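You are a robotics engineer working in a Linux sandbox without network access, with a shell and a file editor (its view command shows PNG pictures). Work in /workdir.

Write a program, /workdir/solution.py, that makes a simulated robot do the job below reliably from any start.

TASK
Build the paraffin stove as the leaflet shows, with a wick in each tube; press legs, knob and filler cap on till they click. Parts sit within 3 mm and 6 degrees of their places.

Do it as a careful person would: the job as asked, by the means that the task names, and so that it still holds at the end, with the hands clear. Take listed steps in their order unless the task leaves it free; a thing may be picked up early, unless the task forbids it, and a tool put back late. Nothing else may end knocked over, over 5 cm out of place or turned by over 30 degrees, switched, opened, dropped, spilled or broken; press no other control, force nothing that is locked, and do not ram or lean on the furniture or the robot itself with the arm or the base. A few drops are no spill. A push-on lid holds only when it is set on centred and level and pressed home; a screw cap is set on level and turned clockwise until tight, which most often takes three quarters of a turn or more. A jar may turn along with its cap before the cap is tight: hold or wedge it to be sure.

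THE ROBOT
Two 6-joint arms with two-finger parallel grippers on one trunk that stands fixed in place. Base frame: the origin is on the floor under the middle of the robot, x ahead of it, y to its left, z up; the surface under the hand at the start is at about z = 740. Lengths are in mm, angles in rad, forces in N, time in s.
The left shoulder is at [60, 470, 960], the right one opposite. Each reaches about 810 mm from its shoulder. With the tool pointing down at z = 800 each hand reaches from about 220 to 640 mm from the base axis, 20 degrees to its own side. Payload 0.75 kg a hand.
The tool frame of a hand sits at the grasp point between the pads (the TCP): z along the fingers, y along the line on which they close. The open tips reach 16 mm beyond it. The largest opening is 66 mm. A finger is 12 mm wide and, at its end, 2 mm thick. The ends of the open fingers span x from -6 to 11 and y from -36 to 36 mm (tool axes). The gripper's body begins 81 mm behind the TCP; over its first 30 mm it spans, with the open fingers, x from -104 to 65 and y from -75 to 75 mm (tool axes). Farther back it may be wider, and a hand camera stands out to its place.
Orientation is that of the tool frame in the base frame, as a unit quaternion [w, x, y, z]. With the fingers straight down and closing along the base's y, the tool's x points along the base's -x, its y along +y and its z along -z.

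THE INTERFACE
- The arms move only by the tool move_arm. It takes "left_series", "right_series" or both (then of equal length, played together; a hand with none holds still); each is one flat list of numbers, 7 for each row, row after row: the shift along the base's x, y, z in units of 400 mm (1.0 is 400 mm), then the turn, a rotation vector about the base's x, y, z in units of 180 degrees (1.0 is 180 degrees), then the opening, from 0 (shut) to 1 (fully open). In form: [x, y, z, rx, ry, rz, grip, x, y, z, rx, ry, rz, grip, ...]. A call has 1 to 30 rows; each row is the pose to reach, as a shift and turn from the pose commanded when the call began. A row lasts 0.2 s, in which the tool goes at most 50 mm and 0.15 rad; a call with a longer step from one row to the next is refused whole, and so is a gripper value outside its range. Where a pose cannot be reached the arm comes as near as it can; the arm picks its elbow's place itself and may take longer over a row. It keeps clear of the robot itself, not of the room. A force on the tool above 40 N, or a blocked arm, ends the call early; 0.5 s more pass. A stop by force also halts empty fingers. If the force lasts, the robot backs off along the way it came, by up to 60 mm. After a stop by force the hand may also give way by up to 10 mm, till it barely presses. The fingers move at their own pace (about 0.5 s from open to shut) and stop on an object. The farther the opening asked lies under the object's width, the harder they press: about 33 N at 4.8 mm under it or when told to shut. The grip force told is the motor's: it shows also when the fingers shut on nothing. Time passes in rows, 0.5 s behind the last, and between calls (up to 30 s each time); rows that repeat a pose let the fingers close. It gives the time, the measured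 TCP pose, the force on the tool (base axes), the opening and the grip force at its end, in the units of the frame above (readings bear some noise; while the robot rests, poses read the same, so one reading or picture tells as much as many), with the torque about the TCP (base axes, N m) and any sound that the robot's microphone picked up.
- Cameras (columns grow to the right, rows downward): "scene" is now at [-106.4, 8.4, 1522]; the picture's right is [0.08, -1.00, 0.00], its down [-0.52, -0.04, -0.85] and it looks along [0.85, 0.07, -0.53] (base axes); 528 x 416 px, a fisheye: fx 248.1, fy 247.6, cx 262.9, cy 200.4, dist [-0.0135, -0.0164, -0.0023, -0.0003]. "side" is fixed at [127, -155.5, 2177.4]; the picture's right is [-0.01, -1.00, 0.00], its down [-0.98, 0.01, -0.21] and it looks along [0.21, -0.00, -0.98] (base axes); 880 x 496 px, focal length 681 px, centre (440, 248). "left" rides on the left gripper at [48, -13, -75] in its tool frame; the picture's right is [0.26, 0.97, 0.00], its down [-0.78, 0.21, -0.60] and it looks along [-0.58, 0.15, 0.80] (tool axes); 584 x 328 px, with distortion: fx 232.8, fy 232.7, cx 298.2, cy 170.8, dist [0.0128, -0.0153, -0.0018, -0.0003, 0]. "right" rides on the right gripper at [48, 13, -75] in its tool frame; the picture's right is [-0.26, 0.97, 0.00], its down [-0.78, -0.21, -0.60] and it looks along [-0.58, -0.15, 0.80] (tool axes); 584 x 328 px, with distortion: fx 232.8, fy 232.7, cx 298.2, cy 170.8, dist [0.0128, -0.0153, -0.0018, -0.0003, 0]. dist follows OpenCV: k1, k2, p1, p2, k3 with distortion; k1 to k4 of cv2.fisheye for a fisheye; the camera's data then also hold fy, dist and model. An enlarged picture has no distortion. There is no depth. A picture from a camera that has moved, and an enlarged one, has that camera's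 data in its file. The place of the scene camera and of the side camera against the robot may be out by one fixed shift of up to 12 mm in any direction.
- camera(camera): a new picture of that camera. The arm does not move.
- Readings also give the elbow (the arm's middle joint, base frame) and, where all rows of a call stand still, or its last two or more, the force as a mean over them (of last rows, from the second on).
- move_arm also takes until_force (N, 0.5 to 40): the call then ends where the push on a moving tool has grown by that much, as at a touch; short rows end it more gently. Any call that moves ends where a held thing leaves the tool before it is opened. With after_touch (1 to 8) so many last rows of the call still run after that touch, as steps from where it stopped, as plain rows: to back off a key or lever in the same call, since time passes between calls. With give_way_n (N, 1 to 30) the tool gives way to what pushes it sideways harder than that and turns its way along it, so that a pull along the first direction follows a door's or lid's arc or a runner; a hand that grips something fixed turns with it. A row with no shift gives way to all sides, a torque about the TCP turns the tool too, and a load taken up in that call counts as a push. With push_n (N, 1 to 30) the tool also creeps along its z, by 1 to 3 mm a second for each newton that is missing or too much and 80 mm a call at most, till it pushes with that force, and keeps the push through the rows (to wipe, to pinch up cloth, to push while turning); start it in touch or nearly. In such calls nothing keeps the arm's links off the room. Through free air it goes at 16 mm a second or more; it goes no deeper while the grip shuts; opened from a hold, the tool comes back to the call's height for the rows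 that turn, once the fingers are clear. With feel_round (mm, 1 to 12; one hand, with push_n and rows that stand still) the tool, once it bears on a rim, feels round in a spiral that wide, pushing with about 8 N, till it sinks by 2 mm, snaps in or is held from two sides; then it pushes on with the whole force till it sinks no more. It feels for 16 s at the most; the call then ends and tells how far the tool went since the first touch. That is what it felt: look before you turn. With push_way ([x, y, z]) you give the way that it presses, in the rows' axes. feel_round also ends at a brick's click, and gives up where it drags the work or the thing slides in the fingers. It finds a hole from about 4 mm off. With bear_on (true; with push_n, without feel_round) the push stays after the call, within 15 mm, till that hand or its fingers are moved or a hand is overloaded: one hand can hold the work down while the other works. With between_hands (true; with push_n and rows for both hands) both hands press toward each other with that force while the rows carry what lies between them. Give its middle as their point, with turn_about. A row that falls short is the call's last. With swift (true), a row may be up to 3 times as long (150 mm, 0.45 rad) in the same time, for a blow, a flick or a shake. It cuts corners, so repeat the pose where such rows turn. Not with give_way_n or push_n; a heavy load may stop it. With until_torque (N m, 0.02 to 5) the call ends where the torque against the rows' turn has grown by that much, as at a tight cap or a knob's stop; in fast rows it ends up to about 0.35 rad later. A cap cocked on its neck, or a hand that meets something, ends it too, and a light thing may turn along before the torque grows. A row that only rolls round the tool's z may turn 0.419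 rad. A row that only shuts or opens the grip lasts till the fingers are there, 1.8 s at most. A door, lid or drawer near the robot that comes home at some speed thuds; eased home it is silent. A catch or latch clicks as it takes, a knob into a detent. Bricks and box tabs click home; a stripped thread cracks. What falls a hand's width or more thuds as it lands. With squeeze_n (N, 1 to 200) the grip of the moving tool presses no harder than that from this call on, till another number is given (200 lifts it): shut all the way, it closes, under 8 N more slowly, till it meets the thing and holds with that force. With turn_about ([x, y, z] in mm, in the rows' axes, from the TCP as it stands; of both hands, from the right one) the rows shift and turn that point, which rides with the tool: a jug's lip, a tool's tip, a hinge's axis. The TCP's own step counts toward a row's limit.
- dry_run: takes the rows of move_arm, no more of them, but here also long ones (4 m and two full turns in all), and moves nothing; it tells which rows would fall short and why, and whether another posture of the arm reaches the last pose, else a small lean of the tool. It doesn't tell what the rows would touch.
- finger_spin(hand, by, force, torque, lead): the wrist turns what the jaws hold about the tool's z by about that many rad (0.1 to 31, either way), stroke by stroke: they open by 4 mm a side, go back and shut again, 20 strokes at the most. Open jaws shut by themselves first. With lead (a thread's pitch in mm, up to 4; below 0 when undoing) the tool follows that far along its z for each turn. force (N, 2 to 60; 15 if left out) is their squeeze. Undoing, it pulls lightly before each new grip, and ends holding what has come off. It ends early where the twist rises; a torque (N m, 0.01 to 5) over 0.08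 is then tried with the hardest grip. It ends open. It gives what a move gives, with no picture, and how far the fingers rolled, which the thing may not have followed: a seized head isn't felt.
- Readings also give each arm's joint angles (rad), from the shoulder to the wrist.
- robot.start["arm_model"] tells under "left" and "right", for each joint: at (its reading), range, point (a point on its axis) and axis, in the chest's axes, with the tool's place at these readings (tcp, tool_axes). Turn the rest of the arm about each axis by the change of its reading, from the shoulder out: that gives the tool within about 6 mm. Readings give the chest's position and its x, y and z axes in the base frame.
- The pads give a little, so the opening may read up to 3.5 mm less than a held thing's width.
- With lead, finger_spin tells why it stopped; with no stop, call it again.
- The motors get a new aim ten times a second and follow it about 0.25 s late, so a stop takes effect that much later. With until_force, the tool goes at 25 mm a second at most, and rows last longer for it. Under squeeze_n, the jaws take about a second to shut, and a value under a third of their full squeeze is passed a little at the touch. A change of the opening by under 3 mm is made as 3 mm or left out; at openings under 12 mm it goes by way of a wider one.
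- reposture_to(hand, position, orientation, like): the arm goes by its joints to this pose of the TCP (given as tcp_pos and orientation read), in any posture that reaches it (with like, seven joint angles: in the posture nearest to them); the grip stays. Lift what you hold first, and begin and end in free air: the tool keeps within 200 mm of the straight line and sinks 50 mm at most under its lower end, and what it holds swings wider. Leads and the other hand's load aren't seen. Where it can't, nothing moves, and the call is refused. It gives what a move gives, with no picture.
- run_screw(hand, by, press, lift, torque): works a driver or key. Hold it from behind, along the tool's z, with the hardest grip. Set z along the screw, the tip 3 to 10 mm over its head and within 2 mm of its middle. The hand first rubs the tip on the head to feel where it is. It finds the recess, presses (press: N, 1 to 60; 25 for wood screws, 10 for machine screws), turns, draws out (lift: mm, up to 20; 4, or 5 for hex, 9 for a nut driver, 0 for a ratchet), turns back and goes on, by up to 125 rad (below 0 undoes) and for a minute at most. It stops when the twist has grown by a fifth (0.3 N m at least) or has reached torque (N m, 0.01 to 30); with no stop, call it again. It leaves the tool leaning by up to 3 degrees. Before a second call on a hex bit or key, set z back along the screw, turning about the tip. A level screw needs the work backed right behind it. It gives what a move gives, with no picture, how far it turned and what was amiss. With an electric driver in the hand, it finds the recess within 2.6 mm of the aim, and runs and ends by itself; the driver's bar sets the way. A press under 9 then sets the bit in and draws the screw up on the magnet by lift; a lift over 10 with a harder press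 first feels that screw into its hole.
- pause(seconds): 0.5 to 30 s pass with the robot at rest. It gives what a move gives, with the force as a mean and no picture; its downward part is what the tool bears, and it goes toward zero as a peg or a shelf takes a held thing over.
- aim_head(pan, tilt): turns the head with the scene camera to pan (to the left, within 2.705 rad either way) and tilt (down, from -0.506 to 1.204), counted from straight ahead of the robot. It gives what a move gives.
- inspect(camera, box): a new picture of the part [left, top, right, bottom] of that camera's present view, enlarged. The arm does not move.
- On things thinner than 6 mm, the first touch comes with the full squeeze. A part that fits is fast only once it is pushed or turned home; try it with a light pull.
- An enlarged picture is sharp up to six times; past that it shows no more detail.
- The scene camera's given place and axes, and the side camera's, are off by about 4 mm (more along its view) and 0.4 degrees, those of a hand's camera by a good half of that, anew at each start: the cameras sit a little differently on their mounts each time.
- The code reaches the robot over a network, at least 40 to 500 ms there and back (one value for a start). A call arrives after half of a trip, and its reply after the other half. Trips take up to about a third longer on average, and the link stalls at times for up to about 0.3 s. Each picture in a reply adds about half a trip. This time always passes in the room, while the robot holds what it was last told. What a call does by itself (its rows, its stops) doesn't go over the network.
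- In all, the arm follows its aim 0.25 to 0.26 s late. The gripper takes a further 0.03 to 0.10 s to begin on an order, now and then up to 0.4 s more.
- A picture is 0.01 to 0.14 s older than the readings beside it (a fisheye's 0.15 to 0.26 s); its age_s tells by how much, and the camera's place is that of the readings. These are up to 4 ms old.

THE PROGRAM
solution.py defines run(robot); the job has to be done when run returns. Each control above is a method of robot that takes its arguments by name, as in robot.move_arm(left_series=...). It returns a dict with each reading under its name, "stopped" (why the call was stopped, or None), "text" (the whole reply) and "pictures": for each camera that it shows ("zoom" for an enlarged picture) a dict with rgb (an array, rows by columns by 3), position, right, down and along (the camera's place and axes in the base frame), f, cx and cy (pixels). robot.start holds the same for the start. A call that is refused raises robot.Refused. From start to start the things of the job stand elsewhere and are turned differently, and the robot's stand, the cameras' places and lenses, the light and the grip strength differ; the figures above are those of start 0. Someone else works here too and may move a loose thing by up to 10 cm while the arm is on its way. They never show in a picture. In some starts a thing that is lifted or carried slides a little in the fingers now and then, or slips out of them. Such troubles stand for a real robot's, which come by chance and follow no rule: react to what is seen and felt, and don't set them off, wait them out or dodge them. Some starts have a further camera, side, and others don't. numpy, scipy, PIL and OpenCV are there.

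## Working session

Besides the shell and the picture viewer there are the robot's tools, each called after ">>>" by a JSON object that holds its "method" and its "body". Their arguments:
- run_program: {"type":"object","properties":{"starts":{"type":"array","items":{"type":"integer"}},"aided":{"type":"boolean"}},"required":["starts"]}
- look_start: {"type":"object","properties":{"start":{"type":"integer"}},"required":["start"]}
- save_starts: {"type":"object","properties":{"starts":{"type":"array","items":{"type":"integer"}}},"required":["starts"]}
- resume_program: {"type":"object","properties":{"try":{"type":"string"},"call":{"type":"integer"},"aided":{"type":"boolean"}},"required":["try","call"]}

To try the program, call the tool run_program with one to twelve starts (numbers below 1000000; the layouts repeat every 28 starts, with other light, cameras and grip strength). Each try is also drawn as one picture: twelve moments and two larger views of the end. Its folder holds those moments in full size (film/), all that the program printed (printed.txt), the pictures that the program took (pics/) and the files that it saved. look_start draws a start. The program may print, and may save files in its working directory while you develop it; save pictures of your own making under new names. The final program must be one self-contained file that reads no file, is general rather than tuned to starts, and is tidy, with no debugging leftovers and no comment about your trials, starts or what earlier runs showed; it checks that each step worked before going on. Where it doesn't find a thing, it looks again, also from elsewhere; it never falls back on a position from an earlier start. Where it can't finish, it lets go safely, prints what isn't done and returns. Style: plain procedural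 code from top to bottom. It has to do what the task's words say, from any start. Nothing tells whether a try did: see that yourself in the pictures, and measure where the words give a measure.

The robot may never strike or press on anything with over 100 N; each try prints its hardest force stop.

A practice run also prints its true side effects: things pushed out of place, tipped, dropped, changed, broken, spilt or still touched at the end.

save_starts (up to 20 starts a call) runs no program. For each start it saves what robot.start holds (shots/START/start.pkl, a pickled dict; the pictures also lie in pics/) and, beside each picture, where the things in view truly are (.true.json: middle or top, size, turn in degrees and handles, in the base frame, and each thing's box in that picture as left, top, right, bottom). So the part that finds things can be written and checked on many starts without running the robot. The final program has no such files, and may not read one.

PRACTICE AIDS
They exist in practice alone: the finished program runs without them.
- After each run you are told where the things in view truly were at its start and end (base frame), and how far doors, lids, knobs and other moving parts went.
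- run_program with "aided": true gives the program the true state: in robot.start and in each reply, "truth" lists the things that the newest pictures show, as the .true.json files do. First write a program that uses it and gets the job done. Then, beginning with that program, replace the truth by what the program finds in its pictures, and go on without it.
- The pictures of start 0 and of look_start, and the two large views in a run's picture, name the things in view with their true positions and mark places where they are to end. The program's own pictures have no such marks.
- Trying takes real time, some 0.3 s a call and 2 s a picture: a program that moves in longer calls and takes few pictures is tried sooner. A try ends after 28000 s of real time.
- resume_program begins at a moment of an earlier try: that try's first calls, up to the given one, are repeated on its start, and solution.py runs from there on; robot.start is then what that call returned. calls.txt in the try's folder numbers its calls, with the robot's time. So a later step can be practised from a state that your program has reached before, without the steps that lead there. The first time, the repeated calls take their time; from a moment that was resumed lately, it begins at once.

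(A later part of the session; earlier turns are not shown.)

View /workdir/pics/a.png

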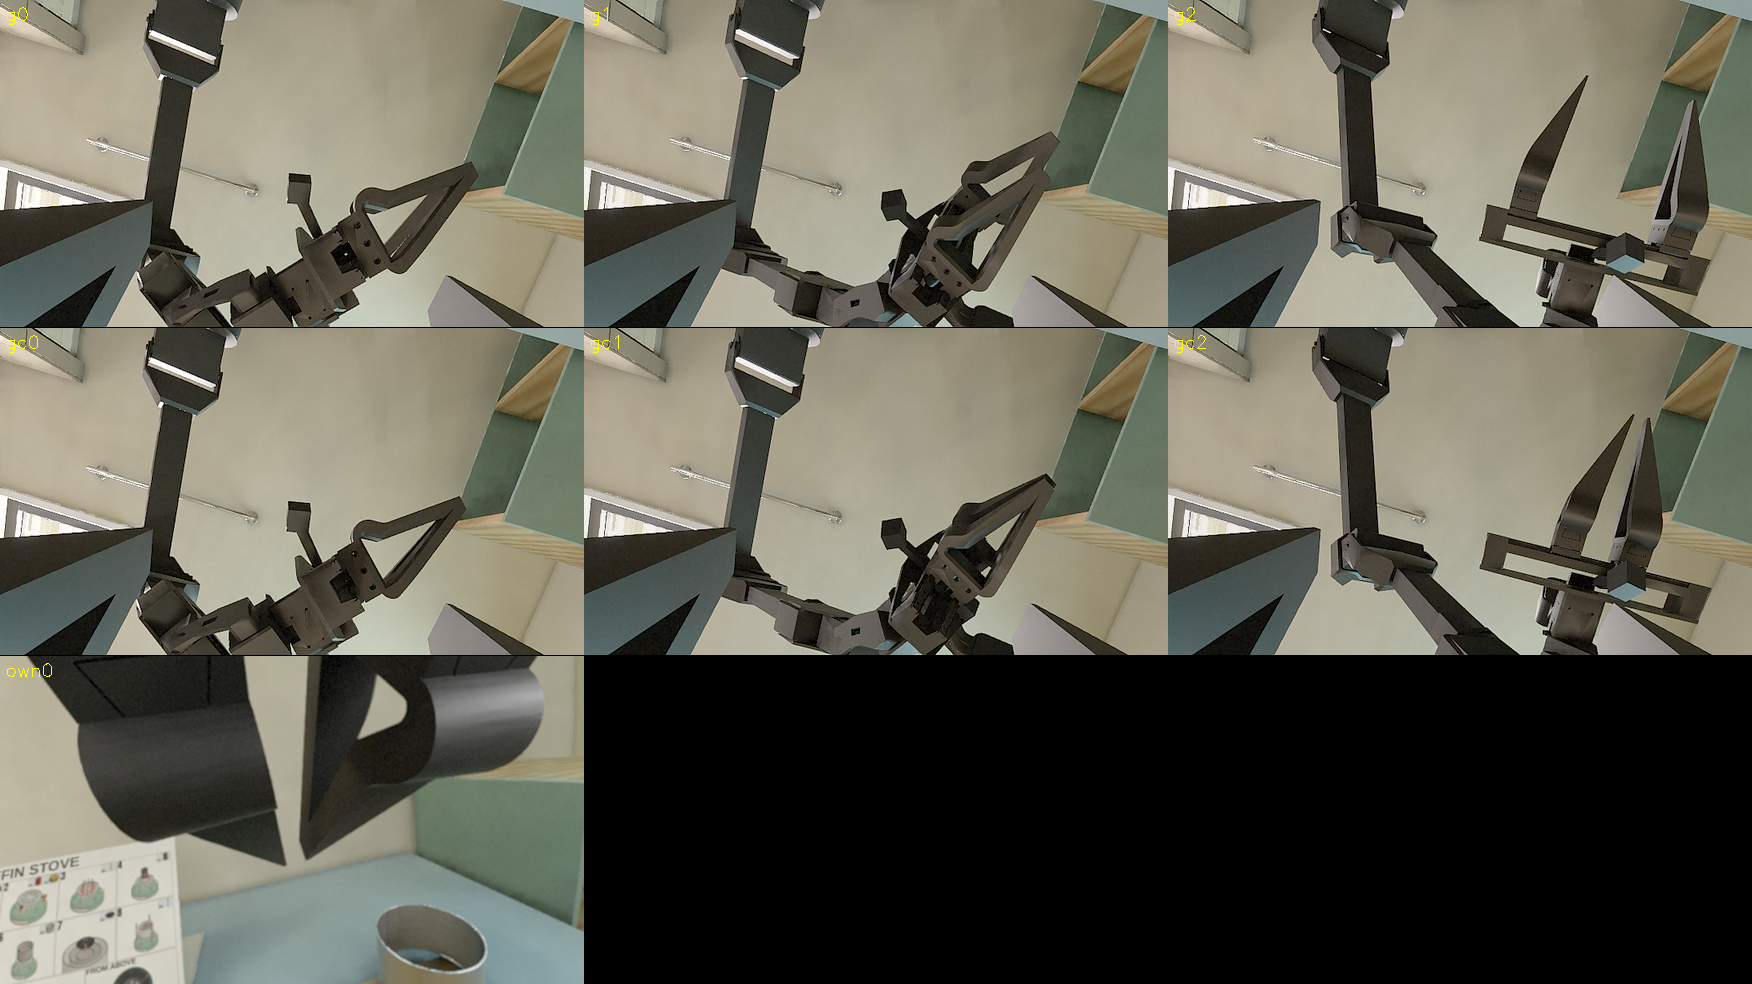

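```bash
cd /workdir; ls; ls runs dev; cat kin.py; cat dev/exp0.py dev/exp1.py; cat cam.py
```

```text
D.pkl
Vs.pkl
Vs2.pkl
Vs3.pkl
ba.py
ba2.py
ba3.py
ba4.py
ba5.py
cam.py
dev
fit0.py
kin.py
pics
runs
shots
solution.py
start0
t1.py
t2.py
t3.py
t_mont.py
t_stats.py
t_surv.py
t_view.py
dev:
exp0.py
exp1.py

runs:
002_start1
004_start0
005_start0
005_start20
006_start0
007_start0
008_start11
009_start11
import numpy as np
from scipy.spatial.transform import Rotation as Rot
L1, L2, L3, A0 = 305.94, 300.0, 199.7, np.arctan2(60, 300)
SH = {'left': np.array([60., 470, 960]), 'right': np.array([60., -470, 960])}
SG = {'left': np.array([-1, 1, 1, -1, 1, -1.]), 'right': np.ones(6)}
def Rz(a): c, s = np.cos(a), np.sin(a); return np.array([[c, -s, 0], [s, c, 0], [0, 0, 1]])
def Ry(a): c, s = np.cos(a), np.sin(a); return np.array([[c, 0, s], [0, 1, 0], [-s, 0, c]])
def fk(h, q, full=False):
    q = q * SG[h]
    R1 = Rz(q[0]); E = SH[h] + R1 @ Ry(q[1] + A0) @ [0, 0, L1]
    R3 = R1 @ Ry(q[1] + q[2]); W = E + R3[:, 2] * L2
    R4 = R3 @ Rz(q[3]); R = R4 @ Ry(q[4]) @ Rz(q[5])
    p = W + R[:, 2] * L3
    if full: return p, R, [SH[h], SH[h], E, W, W, W], np.array([R1[:, 2], R1[:, 1], R1[:, 1], R3[:, 2], R4[:, 1], R[:, 2]]) * SG[h][:, None]
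    return p, R
def ik(h, p, R, near):
    w = p - R[:, 2] * L3 - SH[h]; d = np.linalg.norm(w)
    a = np.arctan2(np.hypot(w[0], w[1]), w[2])
    b1 = np.arccos(np.clip((L1**2 + d*d - L2**2) / (2*L1*d), -1, 1)); b2 = np.arccos(np.clip((L2**2 + d*d - L1**2) / (2*L2*d), -1, 1))
    q1 = np.arctan2(w[1], w[0]); q2 = a - b1 - A0; q3 = a + b2 - q2
    M = (Rz(q1) @ Ry(q2 + q3)).T @ R
    out = []
    for s in (1, -1):
        q5 = s * np.arccos(np.clip(M[2, 2], -1, 1)); q4 = np.arctan2(s * M[1, 2], s * M[0, 2]); q6 = np.arctan2(s * M[2, 1], -s * M[2, 0])
        out.append(np.array([q1, q2, q3, q4, q5, q6]) * SG[h])
    return min(out, key=lambda q: np.abs(q - near).sum())
def jq(r, h): return np.array(r[h + '_joint angles'])[[0, 1, 3, 4, 5, 6]]
def rp(r, h):
    q = r[h + '_orientation']; return np.array(r[h + '_tcp_pos']), Rot.from_quat([q[1], q[2], q[3], q[0]]).as_matrix()
import numpy as np, cv2, pickle
from scipy.spatial.transform import Rotation as Rot
np.set_printoptions(precision=2, suppress=True, linewidth=200)
S = {}
LOG = []
def call(name, **kw):
    r = getattr(S['robot'], name)(**kw)
    if 'left_tcp_pos' in r: S['r'] = r
    LOG.append((name, kw, {k: v for k, v in r.items() if k != 'pictures'}, {c: {k: v for k, v in p.items() if k != 'rgb'} for c, p in r.get('pictures', {}).items()}, {h: (S['cmd'][h][0].copy(), S['cmd'][h][1].copy()) for h in S['cmd']}))
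    return r
def pose(h):
    r = S['r']; q = r[h + '_orientation']
    return np.array(r[h + '_tcp_pos']), Rot.from_quat([q[1], q[2], q[3], q[0]]).as_matrix()
DOWN = np.diag([-1., 1, -1])
def rot(v): return Rot.from_rotvec(np.radians(v)).as_matrix()
def begin(robot):
    S['robot'] = robot; S['r'] = robot.start
    S['cmd'] = {h: pose(h) for h in ('left', 'right')}
    S['grip'] = {h: robot.start[h + '_grip_width'] / 66 for h in ('left', 'right')}
def move(h, p=None, R=None, grip=None, step=35, n=None, hold=0, **kw):
    p0, R0 = S['cmd'][h]
    p = p0 if p is None else np.array(p, float); R = R0 if R is None else R
    if grip is not None: S['grip'][h] = grip
    rv = Rot.from_matrix(R @ R0.T).as_rotvec()
    n = n or int(max(1, np.ceil(np.linalg.norm(p - p0) / step), np.ceil(np.linalg.norm(rv) / 0.13)))
    rows = [list((p - p0) * min(1, (i + 1) / n) / 400) + list(rv * min(1, (i + 1) / n) / np.pi) + [min(1, S['grip'][h])] for i in range(n + hold)]
    S['cmd'][h] = (p, R)
    return call('move_arm', **{h + '_series': [float(v) for r in rows for v in r]}, **kw)
def show(h, tag=''):
    p, R = pose(h); pc, Rc = S['cmd'][h]
    print(tag, 'p', p, 'err', p - pc, 'rot', np.degrees(Rot.from_matrix(R @ Rc.T).as_rotvec()), 'F', S['r'][h + '_wrist_force'], 'w', S['r'][h + '_grip_width'], S['r']['stopped'] or '')
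def snap(c, name, box=None):
    r = call('camera', camera=c) if box is None else call('inspect', camera=c, box=[int(b) for b in box])
    p = list(r['pictures'].values())[0]
    pickle.dump((p, LOG[-1][2], {k: v for k, v in S['r'].items() if k != 'pictures'}), open(name + '.pkl', 'wb'))
    return p
def end():
    pickle.dump(LOG, open('log.pkl', 'wb'))
LO = np.array([-3.05, -1.8, 0.04, -3.05, -1.83, -3.05]); HI = np.array([3.05, 1.22, 3.1, 3.05, 2.19, 3.05])
def repo(h, q):
    p, R = fk(h, q); o = Rot.from_matrix(R).as_quat()
    r = call('reposture_to', hand=h, position=p.tolist(), orientation=[o[3], o[0], o[1], o[2]], like=[q[0], q[1], 0, q[2], q[3], q[4], q[5]])
    S['cmd'][h] = (p, R)
    if r['stopped']: print(r['stopped'])
def toolR(az, tilt, flip=0): return rot([0, 0, az]) @ rot([0, -tilt, 0]) @ DOWN @ rot([0, 0, flip])
def lookq(h, c, t, up=12):
    s = 1 if h == 'right' else -1
    d = np.array(t, float) - c
    R = toolR(np.degrees(np.arctan2(d[1], d[0])) + 8 * s, np.degrees(np.arctan2(np.hypot(d[0], d[1]), -d[2])) - up)
    p = c - R @ np.array([48, 13 * s, -75.])
    q = ik(h, p, R, np.array([0, 0, 1.5, 0, 0.5, 0]))
    box = np.array([[x, y, z] for x in (-104, 65) for y in (-75, 75) for z in (-81, -120)] + [[0, 0, 16]]) @ R.T + p
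    print(h, p, q, 'miss', np.linalg.norm(fk(h, q)[0] - p).round(1), 'low', box[:, 2].min().round())
    return q
def pj(p, X):
    d = np.array(X, float) - p['position']; return np.array([p['cx'], p['cy']]) + p['f'] * np.array([d @ p['right'], d @ p['down']]) / (d @ p['along'])
import numpy as np, cv2
def proj(p, X):
    d = np.asarray(X, float) - p['position']
    x, y, z = d @ p['right'], d @ p['down'], d @ p['along']
    m = p.get('model'); fy = p.get('fy', p['f'])
    if m == 'fisheye':
        r = np.hypot(x, y) + 1e-9; th = np.arctan2(r, z); k = p['dist']
        td = th * (1 + k[0]*th**2 + k[1]*th**4 + k[2]*th**6 + k[3]*th**8)
        u, v = td * x / r, td * y / r
    else:
        u, v = x / z, y / z
        if m == 'radial':
            k1,k2,p1,p2,k3 = p['dist']; r2 = u*u+v*v; g = 1+k1*r2+k2*r2*r2+k3*r2**3
            u, v = u*g+2*p1*u*v+p2*(r2+2*u*u), v*g+p1*(r2+2*v*v)+2*p2*u*v
    return np.stack([p['cx'] + p['f'] * u, p['cy'] + fy * v], -1)
def ortho(p, x0, x1, y0, y1, z, s=1.0):
    xs = np.arange(x1, x0, -1/s); ys = np.arange(y1, y0, -1/s)
    X = np.stack(np.broadcast_arrays(xs[:,None], ys[None,:], z), -1)
    uv = proj(p, X).astype(np.float32)
    return cv2.remap(p['rgb'], uv[...,0], uv[...,1], cv2.INTER_CUBIC)
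```

```bash
cd /workdir; cat fit0.py ba.py; cat t_view.py; cat solution.py | tail -60
```

```text
import numpy as np, cv2, pickle, json
from scipy.spatial.transform import Rotation as Rot
from scipy.optimize import least_squares
from cam import proj
def loadpic(f):
    p = json.load(open(f + '.json')); p = {k: (np.array(v) if isinstance(v, list) else v) for k, v in p.items()}
    p['rgb'] = cv2.imread(f + '.png')[:, :, ::-1].copy(); return p
def camR(p): return np.array([p['right'], p['down'], p['along']]).T
def moved(p, x):
    R = Rot.from_rotvec(x[3:6]).as_matrix() @ camR(p)
    return dict(p, position=p['position'] + x[:3], right=R[:, 0], down=R[:, 1], along=R[:, 2])
def circle(c, r, n=24, a0=0, a1=2*np.pi):
    a = a0 + (np.arange(n) + .5) / n * (a1 - a0)
    u = np.stack([np.cos(a), np.sin(a), 0 * a], 1)
    return np.array(c) + r * u, np.stack([-u[:, 1], u[:, 0], 0 * a], 1)
def draw(p, P, s=2, col=(0, 255, 255), im=None):
    if im is None: im = cv2.resize(p['rgb'][:, :, ::-1], None, fx=s, fy=s, interpolation=cv2.INTER_CUBIC)
    for u in proj(p, P):
        if np.abs(u).max() < 5000: cv2.circle(im, tuple(np.round(((u + .5) * s - .5) * 16).astype(int)), 10, col, -1, cv2.LINE_AA, 4)
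    return im
def search(p, P, T, reach, sign=0):
    u = proj(p, P); t = proj(p, P + 0.1 * T) - u; t /= np.linalg.norm(t, axis=1)[:, None] + 1e-9
    n = np.stack([t[:, 1], -t[:, 0]], 1)
    s = np.arange(-reach - 1, reach + 1.01, .5)
    if 'g' not in p: p['g'] = cv2.GaussianBlur(np.sqrt(p['rgb'].astype(np.float32) + 4), (0, 0), 0.7)
    prof = 0
    for k in (-1, 0, 1):
        m = (u[:, None] + s[None, :, None] * n[:, None] + k * t[:, None]).astype(np.float32)
        prof = prof + cv2.remap(p['g'], m[..., 0], m[..., 1], cv2.INTER_CUBIC, borderMode=cv2.BORDER_REPLICATE) / 3
    d = prof[:, 2:] - prof[:, :-2]; s = s[1:-1]
    g = np.linalg.norm(d, axis=2)
    sg = np.broadcast_to(sign, len(P))[:, None]
    g = np.where(sg * d.sum(2) < 0, 0, g)
    peak = (g[:, 1:-1] >= g[:, :-2]) & (g[:, 1:-1] >= g[:, 2:])
    i = np.argmax(peak * g[:, 1:-1] * np.exp(-.5 * (s[1:-1] / (0.6 * reach))**2), 1) + 1; r = np.arange(len(P))
    a, b, c = g[r, i - 1], g[r, i], g[r, i + 1]
    off = s[i] + .5 * np.clip(.5 * (a - c) / np.minimum(a - 2 * b + c, -1e-6), -1, 1)
    H, W = p['rgb'].shape[:2]
    ok = peak.any(1) & (u[:, 0] > 2) & (u[:, 0] < W - 3) & (u[:, 1] > 2) & (u[:, 1] < H - 3)
    return u + off[:, None] * n, n, b * ok
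from fit0 import *
import sys,glob
np.set_printoptions(precision=2,suppress=True,linewidth=200)
G0=dict(boss_r=21,boss_z=135,hole_R=38.5,hole_r=4.4,hole_z=126.8,mouth_r=6.8,mouth_z=128.3,mid_r=53.8,mid_z=131.6,mid_ir=52.5,out_r=74.6,out_z=131.4,out_ir=74,bot_z=122.3,floor_z=126,
        sock_R=88.5,sock_r=8.7,sock_z=83.5,bore_r=5.3,bore_z=82,neck_x=49,neck_y=-77,neck_r=8,neck_z=77,necko_r=11,necko_z=75,pin_x=-107.5,pin_z=101,pin_r=3,tank_r=112,pin_z0=86.7)
def hidden(P,c,walls,discs):
    D=c-P; h=np.zeros(len(P),bool); L=np.linalg.norm(D,axis=1)
    for (x,y,r,z0,z1) in walls:
        o=P[:,:2]-[x,y]; a=(D[:,:2]**2).sum(1); b=(o*D[:,:2]).sum(1); q=b*b-a*((o*o).sum(1)-r*r)
        for s in (-1,1):
            t=(-b+s*np.sqrt(np.maximum(q,0)))/a; z=P[:,2]+t*D[:,2]
            h|=(q>0)&(t*L>1.0)&(t<1)&(z>z0)&(z<z1)
    for (x,y,z,r0,r1) in discs:
        t=(z-P[:,2])/D[:,2]; rr=np.linalg.norm(P[:,:2]+t[:,None]*D[:,:2]-[x,y],axis=1)
        h|=(t*L>1.0)&(t<1)&(rr>r0)&(rr<r1)
    return h
def sil(c,x,y,r,z0,z1,n=8):
    d=c[:2]-[x,y]; a=np.arctan2(d[1],d[0]); b=np.arccos(min(1,r/np.linalg.norm(d)))
    P=[[x+r*np.cos(a+s*b),y+r*np.sin(a+s*b),z] for s in (1,-1) for z in np.linspace(z0,z1,n)]
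    return np.array(P),np.tile([0,0,1.],(2*n,1))
def model(g,c):
    F=[];az=np.arctan2(c[1],c[0])
    def add(n,PT,sign=0): F.append((n,PT[0],PT[1],sign))
    add('boss',circle([0,0,g['boss_z']],g['boss_r'],40))
    add('out_near',circle([0,0,g['out_z']],g['out_r'],40,az-1.3,az+1.3)); add('out_far',circle([0,0,g['out_z']],g['out_r'],50,az+1.5,az+2*np.pi-1.5))
    add('bot',circle([0,0,g['bot_z']],g['out_r'],30,az-1.0,az+1.0))
    add('mid',circle([0,0,g['mid_z']],g['mid_r'],30,az-1.2,az+1.2))
    add('floor',circle([0,0,g['floor_z']],g['mid_r'],20,az-1.0,az+1.0))
    for k in range(8):
        a=np.radians(22.5+45*k); x,y=g['hole_R']*np.cos(a),g['hole_R']*np.sin(a)
        add('hole',circle([x,y,g['hole_z']],g['hole_r'],14)); add('mouth',circle([x,y,g['mouth_z']],g['mouth_r'],12))
    for a in (0,120,240):
        a=np.radians(a); x,y=g['sock_R']*np.cos(a),g['sock_R']*np.sin(a)
        add('bore',circle([x,y,g['bore_z']],g['bore_r'],12)); add('sock',circle([x,y,g['sock_z']],g['sock_r'],14)); add('socks',sil(c,x,y,g['sock_r'],67,79,5))
    add('neck',circle([g['neck_x'],g['neck_y'],g['neck_z']],g['neck_r'],16)); add('necko',circle([g['neck_x'],g['neck_y'],g['necko_z']],g['necko_r'],16)); add('necks',sil(c,g['neck_x'],g['neck_y'],g['necko_r'],62,70,4))
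    add('pin',circle([g['pin_x'],0,g['pin_z']],g['pin_r']-1,8)); add('pins',sil(c,g['pin_x'],0,g['pin_r'],90,98,5)); add('pin0',circle([g['pin_x'],0,g['pin_z0']],g['pin_r'],5,az-1,az+1))
    add('tank',sil(c,0,0,g['tank_r'],10,30,6))
    return np.vstack([f[1] for f in F]),np.vstack([f[2] for f in F]),np.concatenate([[f[0]]*len(f[1]) for f in F])
def vis(g,P,c):
    W=[(0,0,g['out_r']-.3,g['bot_z']+.3,g['out_z']-.3),(0,0,g['mid_r']-.3,123,g['mid_z']-.3),(0,0,25,123,129),(0,0,20.5,123,134.7),(0,0,111,0,45)]
    for k in range(8):
        a=np.radians(22.5+45*k); W.append((38.5*np.cos(a),38.5*np.sin(a),6.0,50,g['mouth_z']-.2))
    return ~hidden(P,c,W,[(0,0,123.5,0,74),(0,0,55,0,100)])
def fingers(p,full):
    return cv2.dilate(MASK[full],np.ones((5,5)))
def local(p,O,yaw=0):
    R=Rot.from_rotvec([0,0,-yaw]).as_matrix()
    return dict(p,position=R@(p['position']-O),right=R@p['right'],down=R@p['down'],along=R@p['along'])
def free(full,P):
    u=np.round(proj(full,P)).astype(int); u=np.clip(u,0,[583,327])
    if 'mask' not in full:
        m=(cv2.GaussianBlur(full['rgb'],(0,0),1).max(2)<48).astype(np.uint8); m[:90]=0
        m=cv2.morphologyEx(m,cv2.MORPH_OPEN,np.ones((7,7))); n,l,st,_=cv2.connectedComponentsWithStats(m)
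        full['mask']=cv2.dilate(np.isin(l,[i for i in range(1,n) if st[i,4]>1500]).astype(np.uint8),np.ones((9,9)))
    return full['mask'][u[:,1],u[:,0]]==0
def coarse(p,g):
    gr=cv2.GaussianBlur(np.sqrt(p['rgb'].astype(np.float32)+4).mean(2),(0,0),1.0)
    gx,gy=cv2.Sobel(gr,-1,1,0)/8,cv2.Sobel(gr,-1,0,1)/8; m=np.hypot(gx,gy)+.25; gx/=m; gy/=m
    P,T,N=model(g,p['position']); k=vis(g,P,p['position'])&np.isin(N,['boss','out_near','out_far','bot','hole','neck','bore','socks','pins','tank']); P,T=P[k],T[k]
    best=(-1,)
    ray=np.array([0,0,125])-p['position']; ray/=np.linalg.norm(ray)
    def sc(x):
        q=moved(p,x); u=proj(q,P); t=proj(q,P+.1*T)-u; t/=np.linalg.norm(t,axis=1)[:,None]; u=u.astype(np.float32)[None]
        return np.abs(cv2.remap(gx,u[...,0],u[...,1],1)[0]*t[:,1]-cv2.remap(gy,u[...,0],u[...,1],1)[0]*t[:,0]).mean()
    C=[]
    e1=np.cross(ray,[0,0,1]); e1/=np.linalg.norm(e1); e2=np.cross(ray,e1)
    for a in np.radians(np.arange(-7,7.1,.4)):
        for b in np.radians(np.arange(-6,6.1,.4)):
            x=np.r_[0,0,0,a*e1+b*e2]; C.append((sc(x),x))
    C.sort(key=lambda c:-c[0]); rng=np.random.default_rng(0); out=[]
    D=np.array([0,0,125])-p['position']
    for s,x in C[:6]:
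        for it in range(500):
            k=rng.choice([1,.3]); dp=rng.normal(0,4*k,3); y=x+np.r_[dp,np.cross(dp,D)/(D@D)+rng.normal(0,.003*k,3)+ray*rng.normal(0,.015*k)]; t=sc(y)
            if t>s: s,x=t,y
        out.append((s,x))
    return max(out,key=lambda c:c[0])
def match(V,g,reach):
    full=moved(V['pics'][0],V['x']); full['mask']=V.get('mask') if 'mask' in V else None
    if full['mask'] is None: del full['mask']
    P,T,N=model(g,full['position']); ok=vis(g,P,full['position'])&free(full,P); V['mask']=full['mask']; V['m']=[]
    for p in V['pics']:
        q=moved(p,V['x']); z=q['f']/full['f']
        u,n,s=search(q,P,T,max(1.5,reach*z)); p['g']=q['g']
        w=np.clip(s/.6,0,1)*ok; k=np.nonzero(w>.2)[0]; V['m'].append((k,u[k],n[k],w[k]))
def resid(V,g,x):
    P=model(g,V['pics'][0]['position']+x[:3])[0]
    return np.concatenate([((proj(moved(p,x),P[k])-u)*n).sum(1)*w for p,(k,u,n,w) in zip(V['pics'],V['m'])])
def refine(V,g,reaches=(3,2,1.5,1)):
    for r in reaches:
        match(V,g,r); V['x']=least_squares(lambda x:resid(V,g,x),V['x'],loss='cauchy',f_scale=.5,x_scale=[1,1,1,.005,.005,.005]).x
def loadV(d,name,O,zooms=True):
    fs=[f'{d}/{name}.pkl']+(sorted(glob.glob(f'{d}/{name}[0-9z].pkl')) if zooms else [])
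    L=[pickle.load(open(f,'rb')) for f in fs]
    return dict(name=name,pics=[local(l[0],O) for l in L],read=L[0][2],raw=L[0][0])
if __name__=='__main__':
    O=np.array([483,-20,752.]); g=dict(G0)
    Vs=[loadV('runs/009_start11',n,O) for n in ('neck','tray','rear','pin')]+[loadV('runs/008_start11',f'{h}{i}',O,False) for h in ('left','right') for i in range(22)]
    for V in Vs:
        s,V['x']=coarse(V['pics'][0],g); refine(V,g); r=resid(V,g,V['x'])
        print(V['name'],round(s,2),V['x'][:3],np.degrees(V['x'][3:]),len(r),np.median(np.abs(r)).round(2))
    pickle.dump(Vs,open('Vs.pkl','wb'))
import sys,pickle,numpy as np,cv2
d=sys.argv[1]; nc=int(sys.argv[2]); ims=[]
for n in sys.argv[3:]:
    try: im=pickle.load(open(f'{d}/{n}.pkl','rb'))[0]['rgb'][:,:,::-1].copy()
    except FileNotFoundError: im=cv2.imread(f'{d}/{n}')
    im=im[::-1,::-1].copy() if im.shape[0]==328 else im
    im=(255*(im/255.)**0.6).astype(np.uint8)
    cv2.putText(im,n,(5,20),0,0.6,(0,255,255),1); ims.append(im)
H=max(i.shape[0] for i in ims); W=max(i.shape[1] for i in ims)
ims=[cv2.copyMakeBorder(i,0,H-i.shape[0],0,W-i.shape[1],0) for i in ims]
while len(ims)%nc: ims.append(ims[0]*0)
cv2.imwrite('pics/a.png',np.vstack([np.hstack(ims[i:i+nc]) for i in range(0,len(ims),nc)]))
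    rv = Rot.from_matrix(R @ R0.T).as_rotvec()
    n = n or int(max(1, np.ceil(np.linalg.norm(p - p0) / step), np.ceil(np.linalg.norm(rv) / 0.13)))
    rows = [list((p - p0) * min(1, (i + 1) / n) / 400) + list(rv * min(1, (i + 1) / n) / np.pi) + [min(1, S['grip'][h])] for i in range(n + hold)]
    S['cmd'][h] = (p, R)
    return call('move_arm', **{h + '_series': [float(v) for r in rows for v in r]}, **kw)
def show(h, tag=''):
    p, R = pose(h); pc, Rc = S['cmd'][h]
    print(tag, 'p', p, 'err', p - pc, 'rot', np.degrees(Rot.from_matrix(R @ Rc.T).as_rotvec()), 'F', S['r'][h + '_wrist_force'], 'w', S['r'][h + '_grip_width'], S['r']['stopped'] or '')
def snap(c, name, box=None):
    r = call('camera', camera=c) if box is None else call('inspect', camera=c, box=[int(b) for b in box])
    p = list(r['pictures'].values())[0]
    pickle.dump((p, LOG[-1][2], {k: v for k, v in S['r'].items() if k != 'pictures'}), open(name + '.pkl', 'wb'))
    return p
def end():
    pickle.dump(LOG, open('log.pkl', 'wb'))
LO = np.array([-3.05, -1.8, 0.04, -3.05, -1.83, -3.05]); HI = np.array([3.05, 1.22, 3.1, 3.05, 2.19, 3.05])
def repo(h, q):
    p, R = fk(h, q); o = Rot.from_matrix(R).as_quat()
    r = call('reposture_to', hand=h, position=p.tolist(), orientation=[o[3], o[0], o[1], o[2]], like=[q[0], q[1], 0, q[2], q[3], q[4], q[5]])
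    S['cmd'][h] = (p, R)
    if r['stopped']: print(r['stopped'])
def toolR(az, tilt, flip=0): return rot([0, 0, az]) @ rot([0, -tilt, 0]) @ DOWN @ rot([0, 0, flip])
def lookq(h, c, t, up=12):
    s = 1 if h == 'right' else -1
    d = np.array(t, float) - c
    R = toolR(np.degrees(np.arctan2(d[1], d[0])) + 8 * s, np.degrees(np.arctan2(np.hypot(d[0], d[1]), -d[2])) - up)
    p = c - R @ np.array([48, 13 * s, -75.])
    q = ik(h, p, R, np.array([0, 0, 1.5, 0, 0.5, 0]))
    box = np.array([[x, y, z] for x in (-104, 65) for y in (-75, 75) for z in (-81, -120)] + [[0, 0, 16]]) @ R.T + p
    0 and print(h, p, q, 'miss', np.linalg.norm(fk(h, q)[0] - p).round(1), 'low', box[:, 2].min().round())
    return q
def pj(p, X):
    d = np.array(X, float) - p['position']; return np.array([p['cx'], p['cy']]) + p['f'] * np.array([d @ p['right'], d @ p['down']]) / (d @ p['along'])
def views(O):
    return [('right', 'neck', O + [-110, -210, 950], O + [0, -20, 850], [O + [45, -78, 825], O + [-45, -77, 830], O + [0, 0, 880], O + [-107, 0, 840], O + [-30, -60, 880]]),
     ('right', 'pin', O + [-290, -110, 890], O + [-60, 0, 850], [O + [-107, 0, 840], O + [0, 0, 880], O + [-45, -77, 830], O + [-162, 95, 920], O + [-162, 95, 780], O + [-200, 0, 760]]),
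     ('right', 'tray', O + [-100, -90, 1010], O + [0, 0, 880], [O + [0, 0, 880], O + [-40, -40, 880], O + [40, 40, 880], O + [45, -78, 825]]),
     ('right', 'slv', O + [-290, -290, 890], O + [-80, -190, 790], [O + [-173, -199, 766], O + [-70, -175, 835], O + [-70, -175, 760]]),
     ('left', 'rear', O + [10, 230, 950], O + [20, 0, 850], [O + [89, 0, 830], O + [-45, 77, 830], O + [0, 0, 880], O + [-107, 0, 840]]),
     ('left', 'wick', O + [-270, 420, 890], O + [-140, 280, 800], [O + [-165, 335, 830], O + [-165, 335, 785], O + [-120, 227, 800], O + [-165, 175, 920]]),
     ('left', 'pot', O + [-70, 430, 920], O + [25, 255, 770], [O + [25, 255, 770], O + [-20, 332, 770], O + [60, 320, 780], O + [-45, 255, 780]])]
def run(robot):
    begin(robot)
    O = np.array([t for t in robot.start['truth'] if t['name'] == 'stove tank'][0]['centre']); O[2] = 0; O[0] += 3
    park = {'left': ik('left', np.array([300., 480, 1100]), toolR(0, 20), np.zeros(6)), 'right': ik('right', np.array([300., -560, 1100]), toolR(0, 20), np.zeros(6))}
    for h in park: repo(h, park[h])
    for h, name, c, t, zs in views(O):
        q = lookq(h, c, t); pp, RR = fk(h, q); qh = ik(h, pp + [0, 0, 130], RR, q); qh[3:] = q[3:]; repo(h, qh); repo(h, q)
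        p = snap(h, name)
        for i, z in enumerate(zs):
            u = pj(p, z); u = np.clip(u, [73, 41], [584 - 73, 328 - 41])
            snap(h, f'{name}{i}', [u[0] - 73, u[1] - 41, u[0] + 73, u[1] + 41])
        repo(h, qh); repo(h, park[h])
    G = np.array([400., -100, 1100])
    repo('left', lookq('left', G + [-50, 330, 30], G + [-50, 0, 30], 15))
    for i, (az, tilt, fl) in enumerate([(0, 45, 0), (45, 45, 45), (30, 0, 120)]):
        repo('right', ik('right', G - [0, 0, 50 if i == 2 else 0], toolR(az, tilt, fl), np.array([0, 0, 1.5, 0, 0.5, 0])))
        snap('left', f'g{i}', [150, 0, 442, 164])
        move('right', grip=0.12, hold=4); snap('left', f'gc{i}', [150, 0, 442, 164]); snap('right', f'own{i}'); move('right', grip=1, hold=3)
    end()
```

View /workdir/start0/pics/000_side.png

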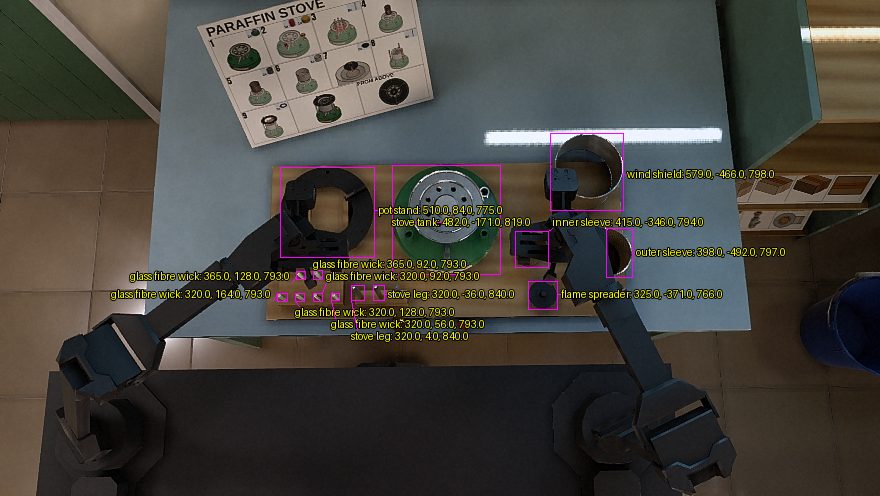

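```bash
cd /workdir; ls runs/004_start0 runs/005_start0 runs/009_start11 | head -120; python3 t_view.py runs/009_start11 2 g0 gc0 g1 gc1 g2 gc2 own0 own1
```

```text
runs/004_start0:
calls.txt
film
film.png
leaf.png
leaf1.png
leaf2.png
leaf3.png
leaf4.png
left.png
pics
printed.txt
right.png
sleaf.png
sleft.png
solution.py
sright.png
stank.png
tank.png

runs/005_start0:
calls.txt
film
film.png
pics
printed.txt
solution.py
survey.pkl

runs/009_start11:
calls.txt
film
film.png
g0.pkl
g1.pkl
g2.pkl
gc0.pkl
gc1.pkl
gc2.pkl
log.pkl
neck.pkl
neck0.pkl
neck1.pkl
neck2.pkl
neck3.pkl
neck4.pkl
own0.pkl
own1.pkl
own2.pkl
pics
pin.pkl
pin0.pkl
pin1.pkl
pin2.pkl
pin3.pkl
pin4.pkl
pin5.pkl
pot.pkl
pot0.pkl
pot1.pkl
pot2.pkl
pot3.pkl
printed.txt
rear.pkl
rear0.pkl
rear1.pkl
rear2.pkl
rear3.pkl
slv.pkl
slv0.pkl
slv1.pkl
slv2.pkl
solution.py
tray.pkl
tray0.pkl
tray1.pkl
tray2.pkl
tray3.pkl
wick.pkl
wick0.pkl
wick1.pkl
wick2.pkl
wick3.pkl
```

View /workdir/pics/a.png

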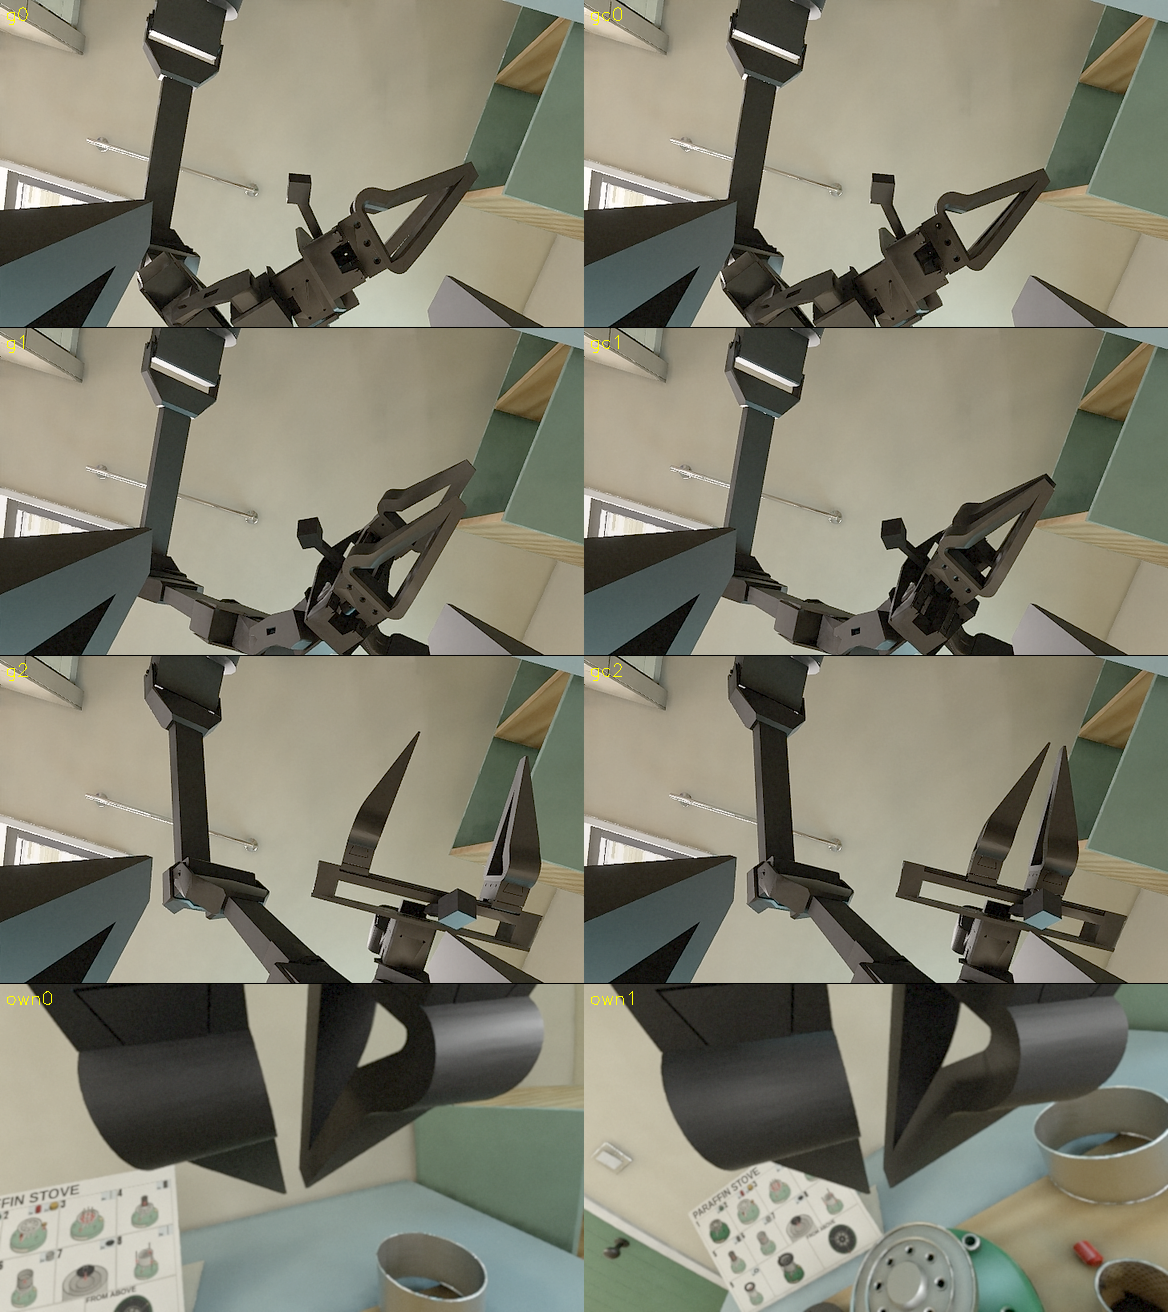

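```bash
cd /workdir; python3 t_view.py runs/009_start11 3 pin pin0 pin1 pin2 pin3 pin4 pin5 slv slv0 slv1 slv2 neck0; cp pics/a.png pics/b.png; python3 t_view.py runs/009_start11 3 wick wick0 wick1 wick2 wick3 pot pot0 pot1 pot2 pot3 tray tray0
```

```text
(no output)
```

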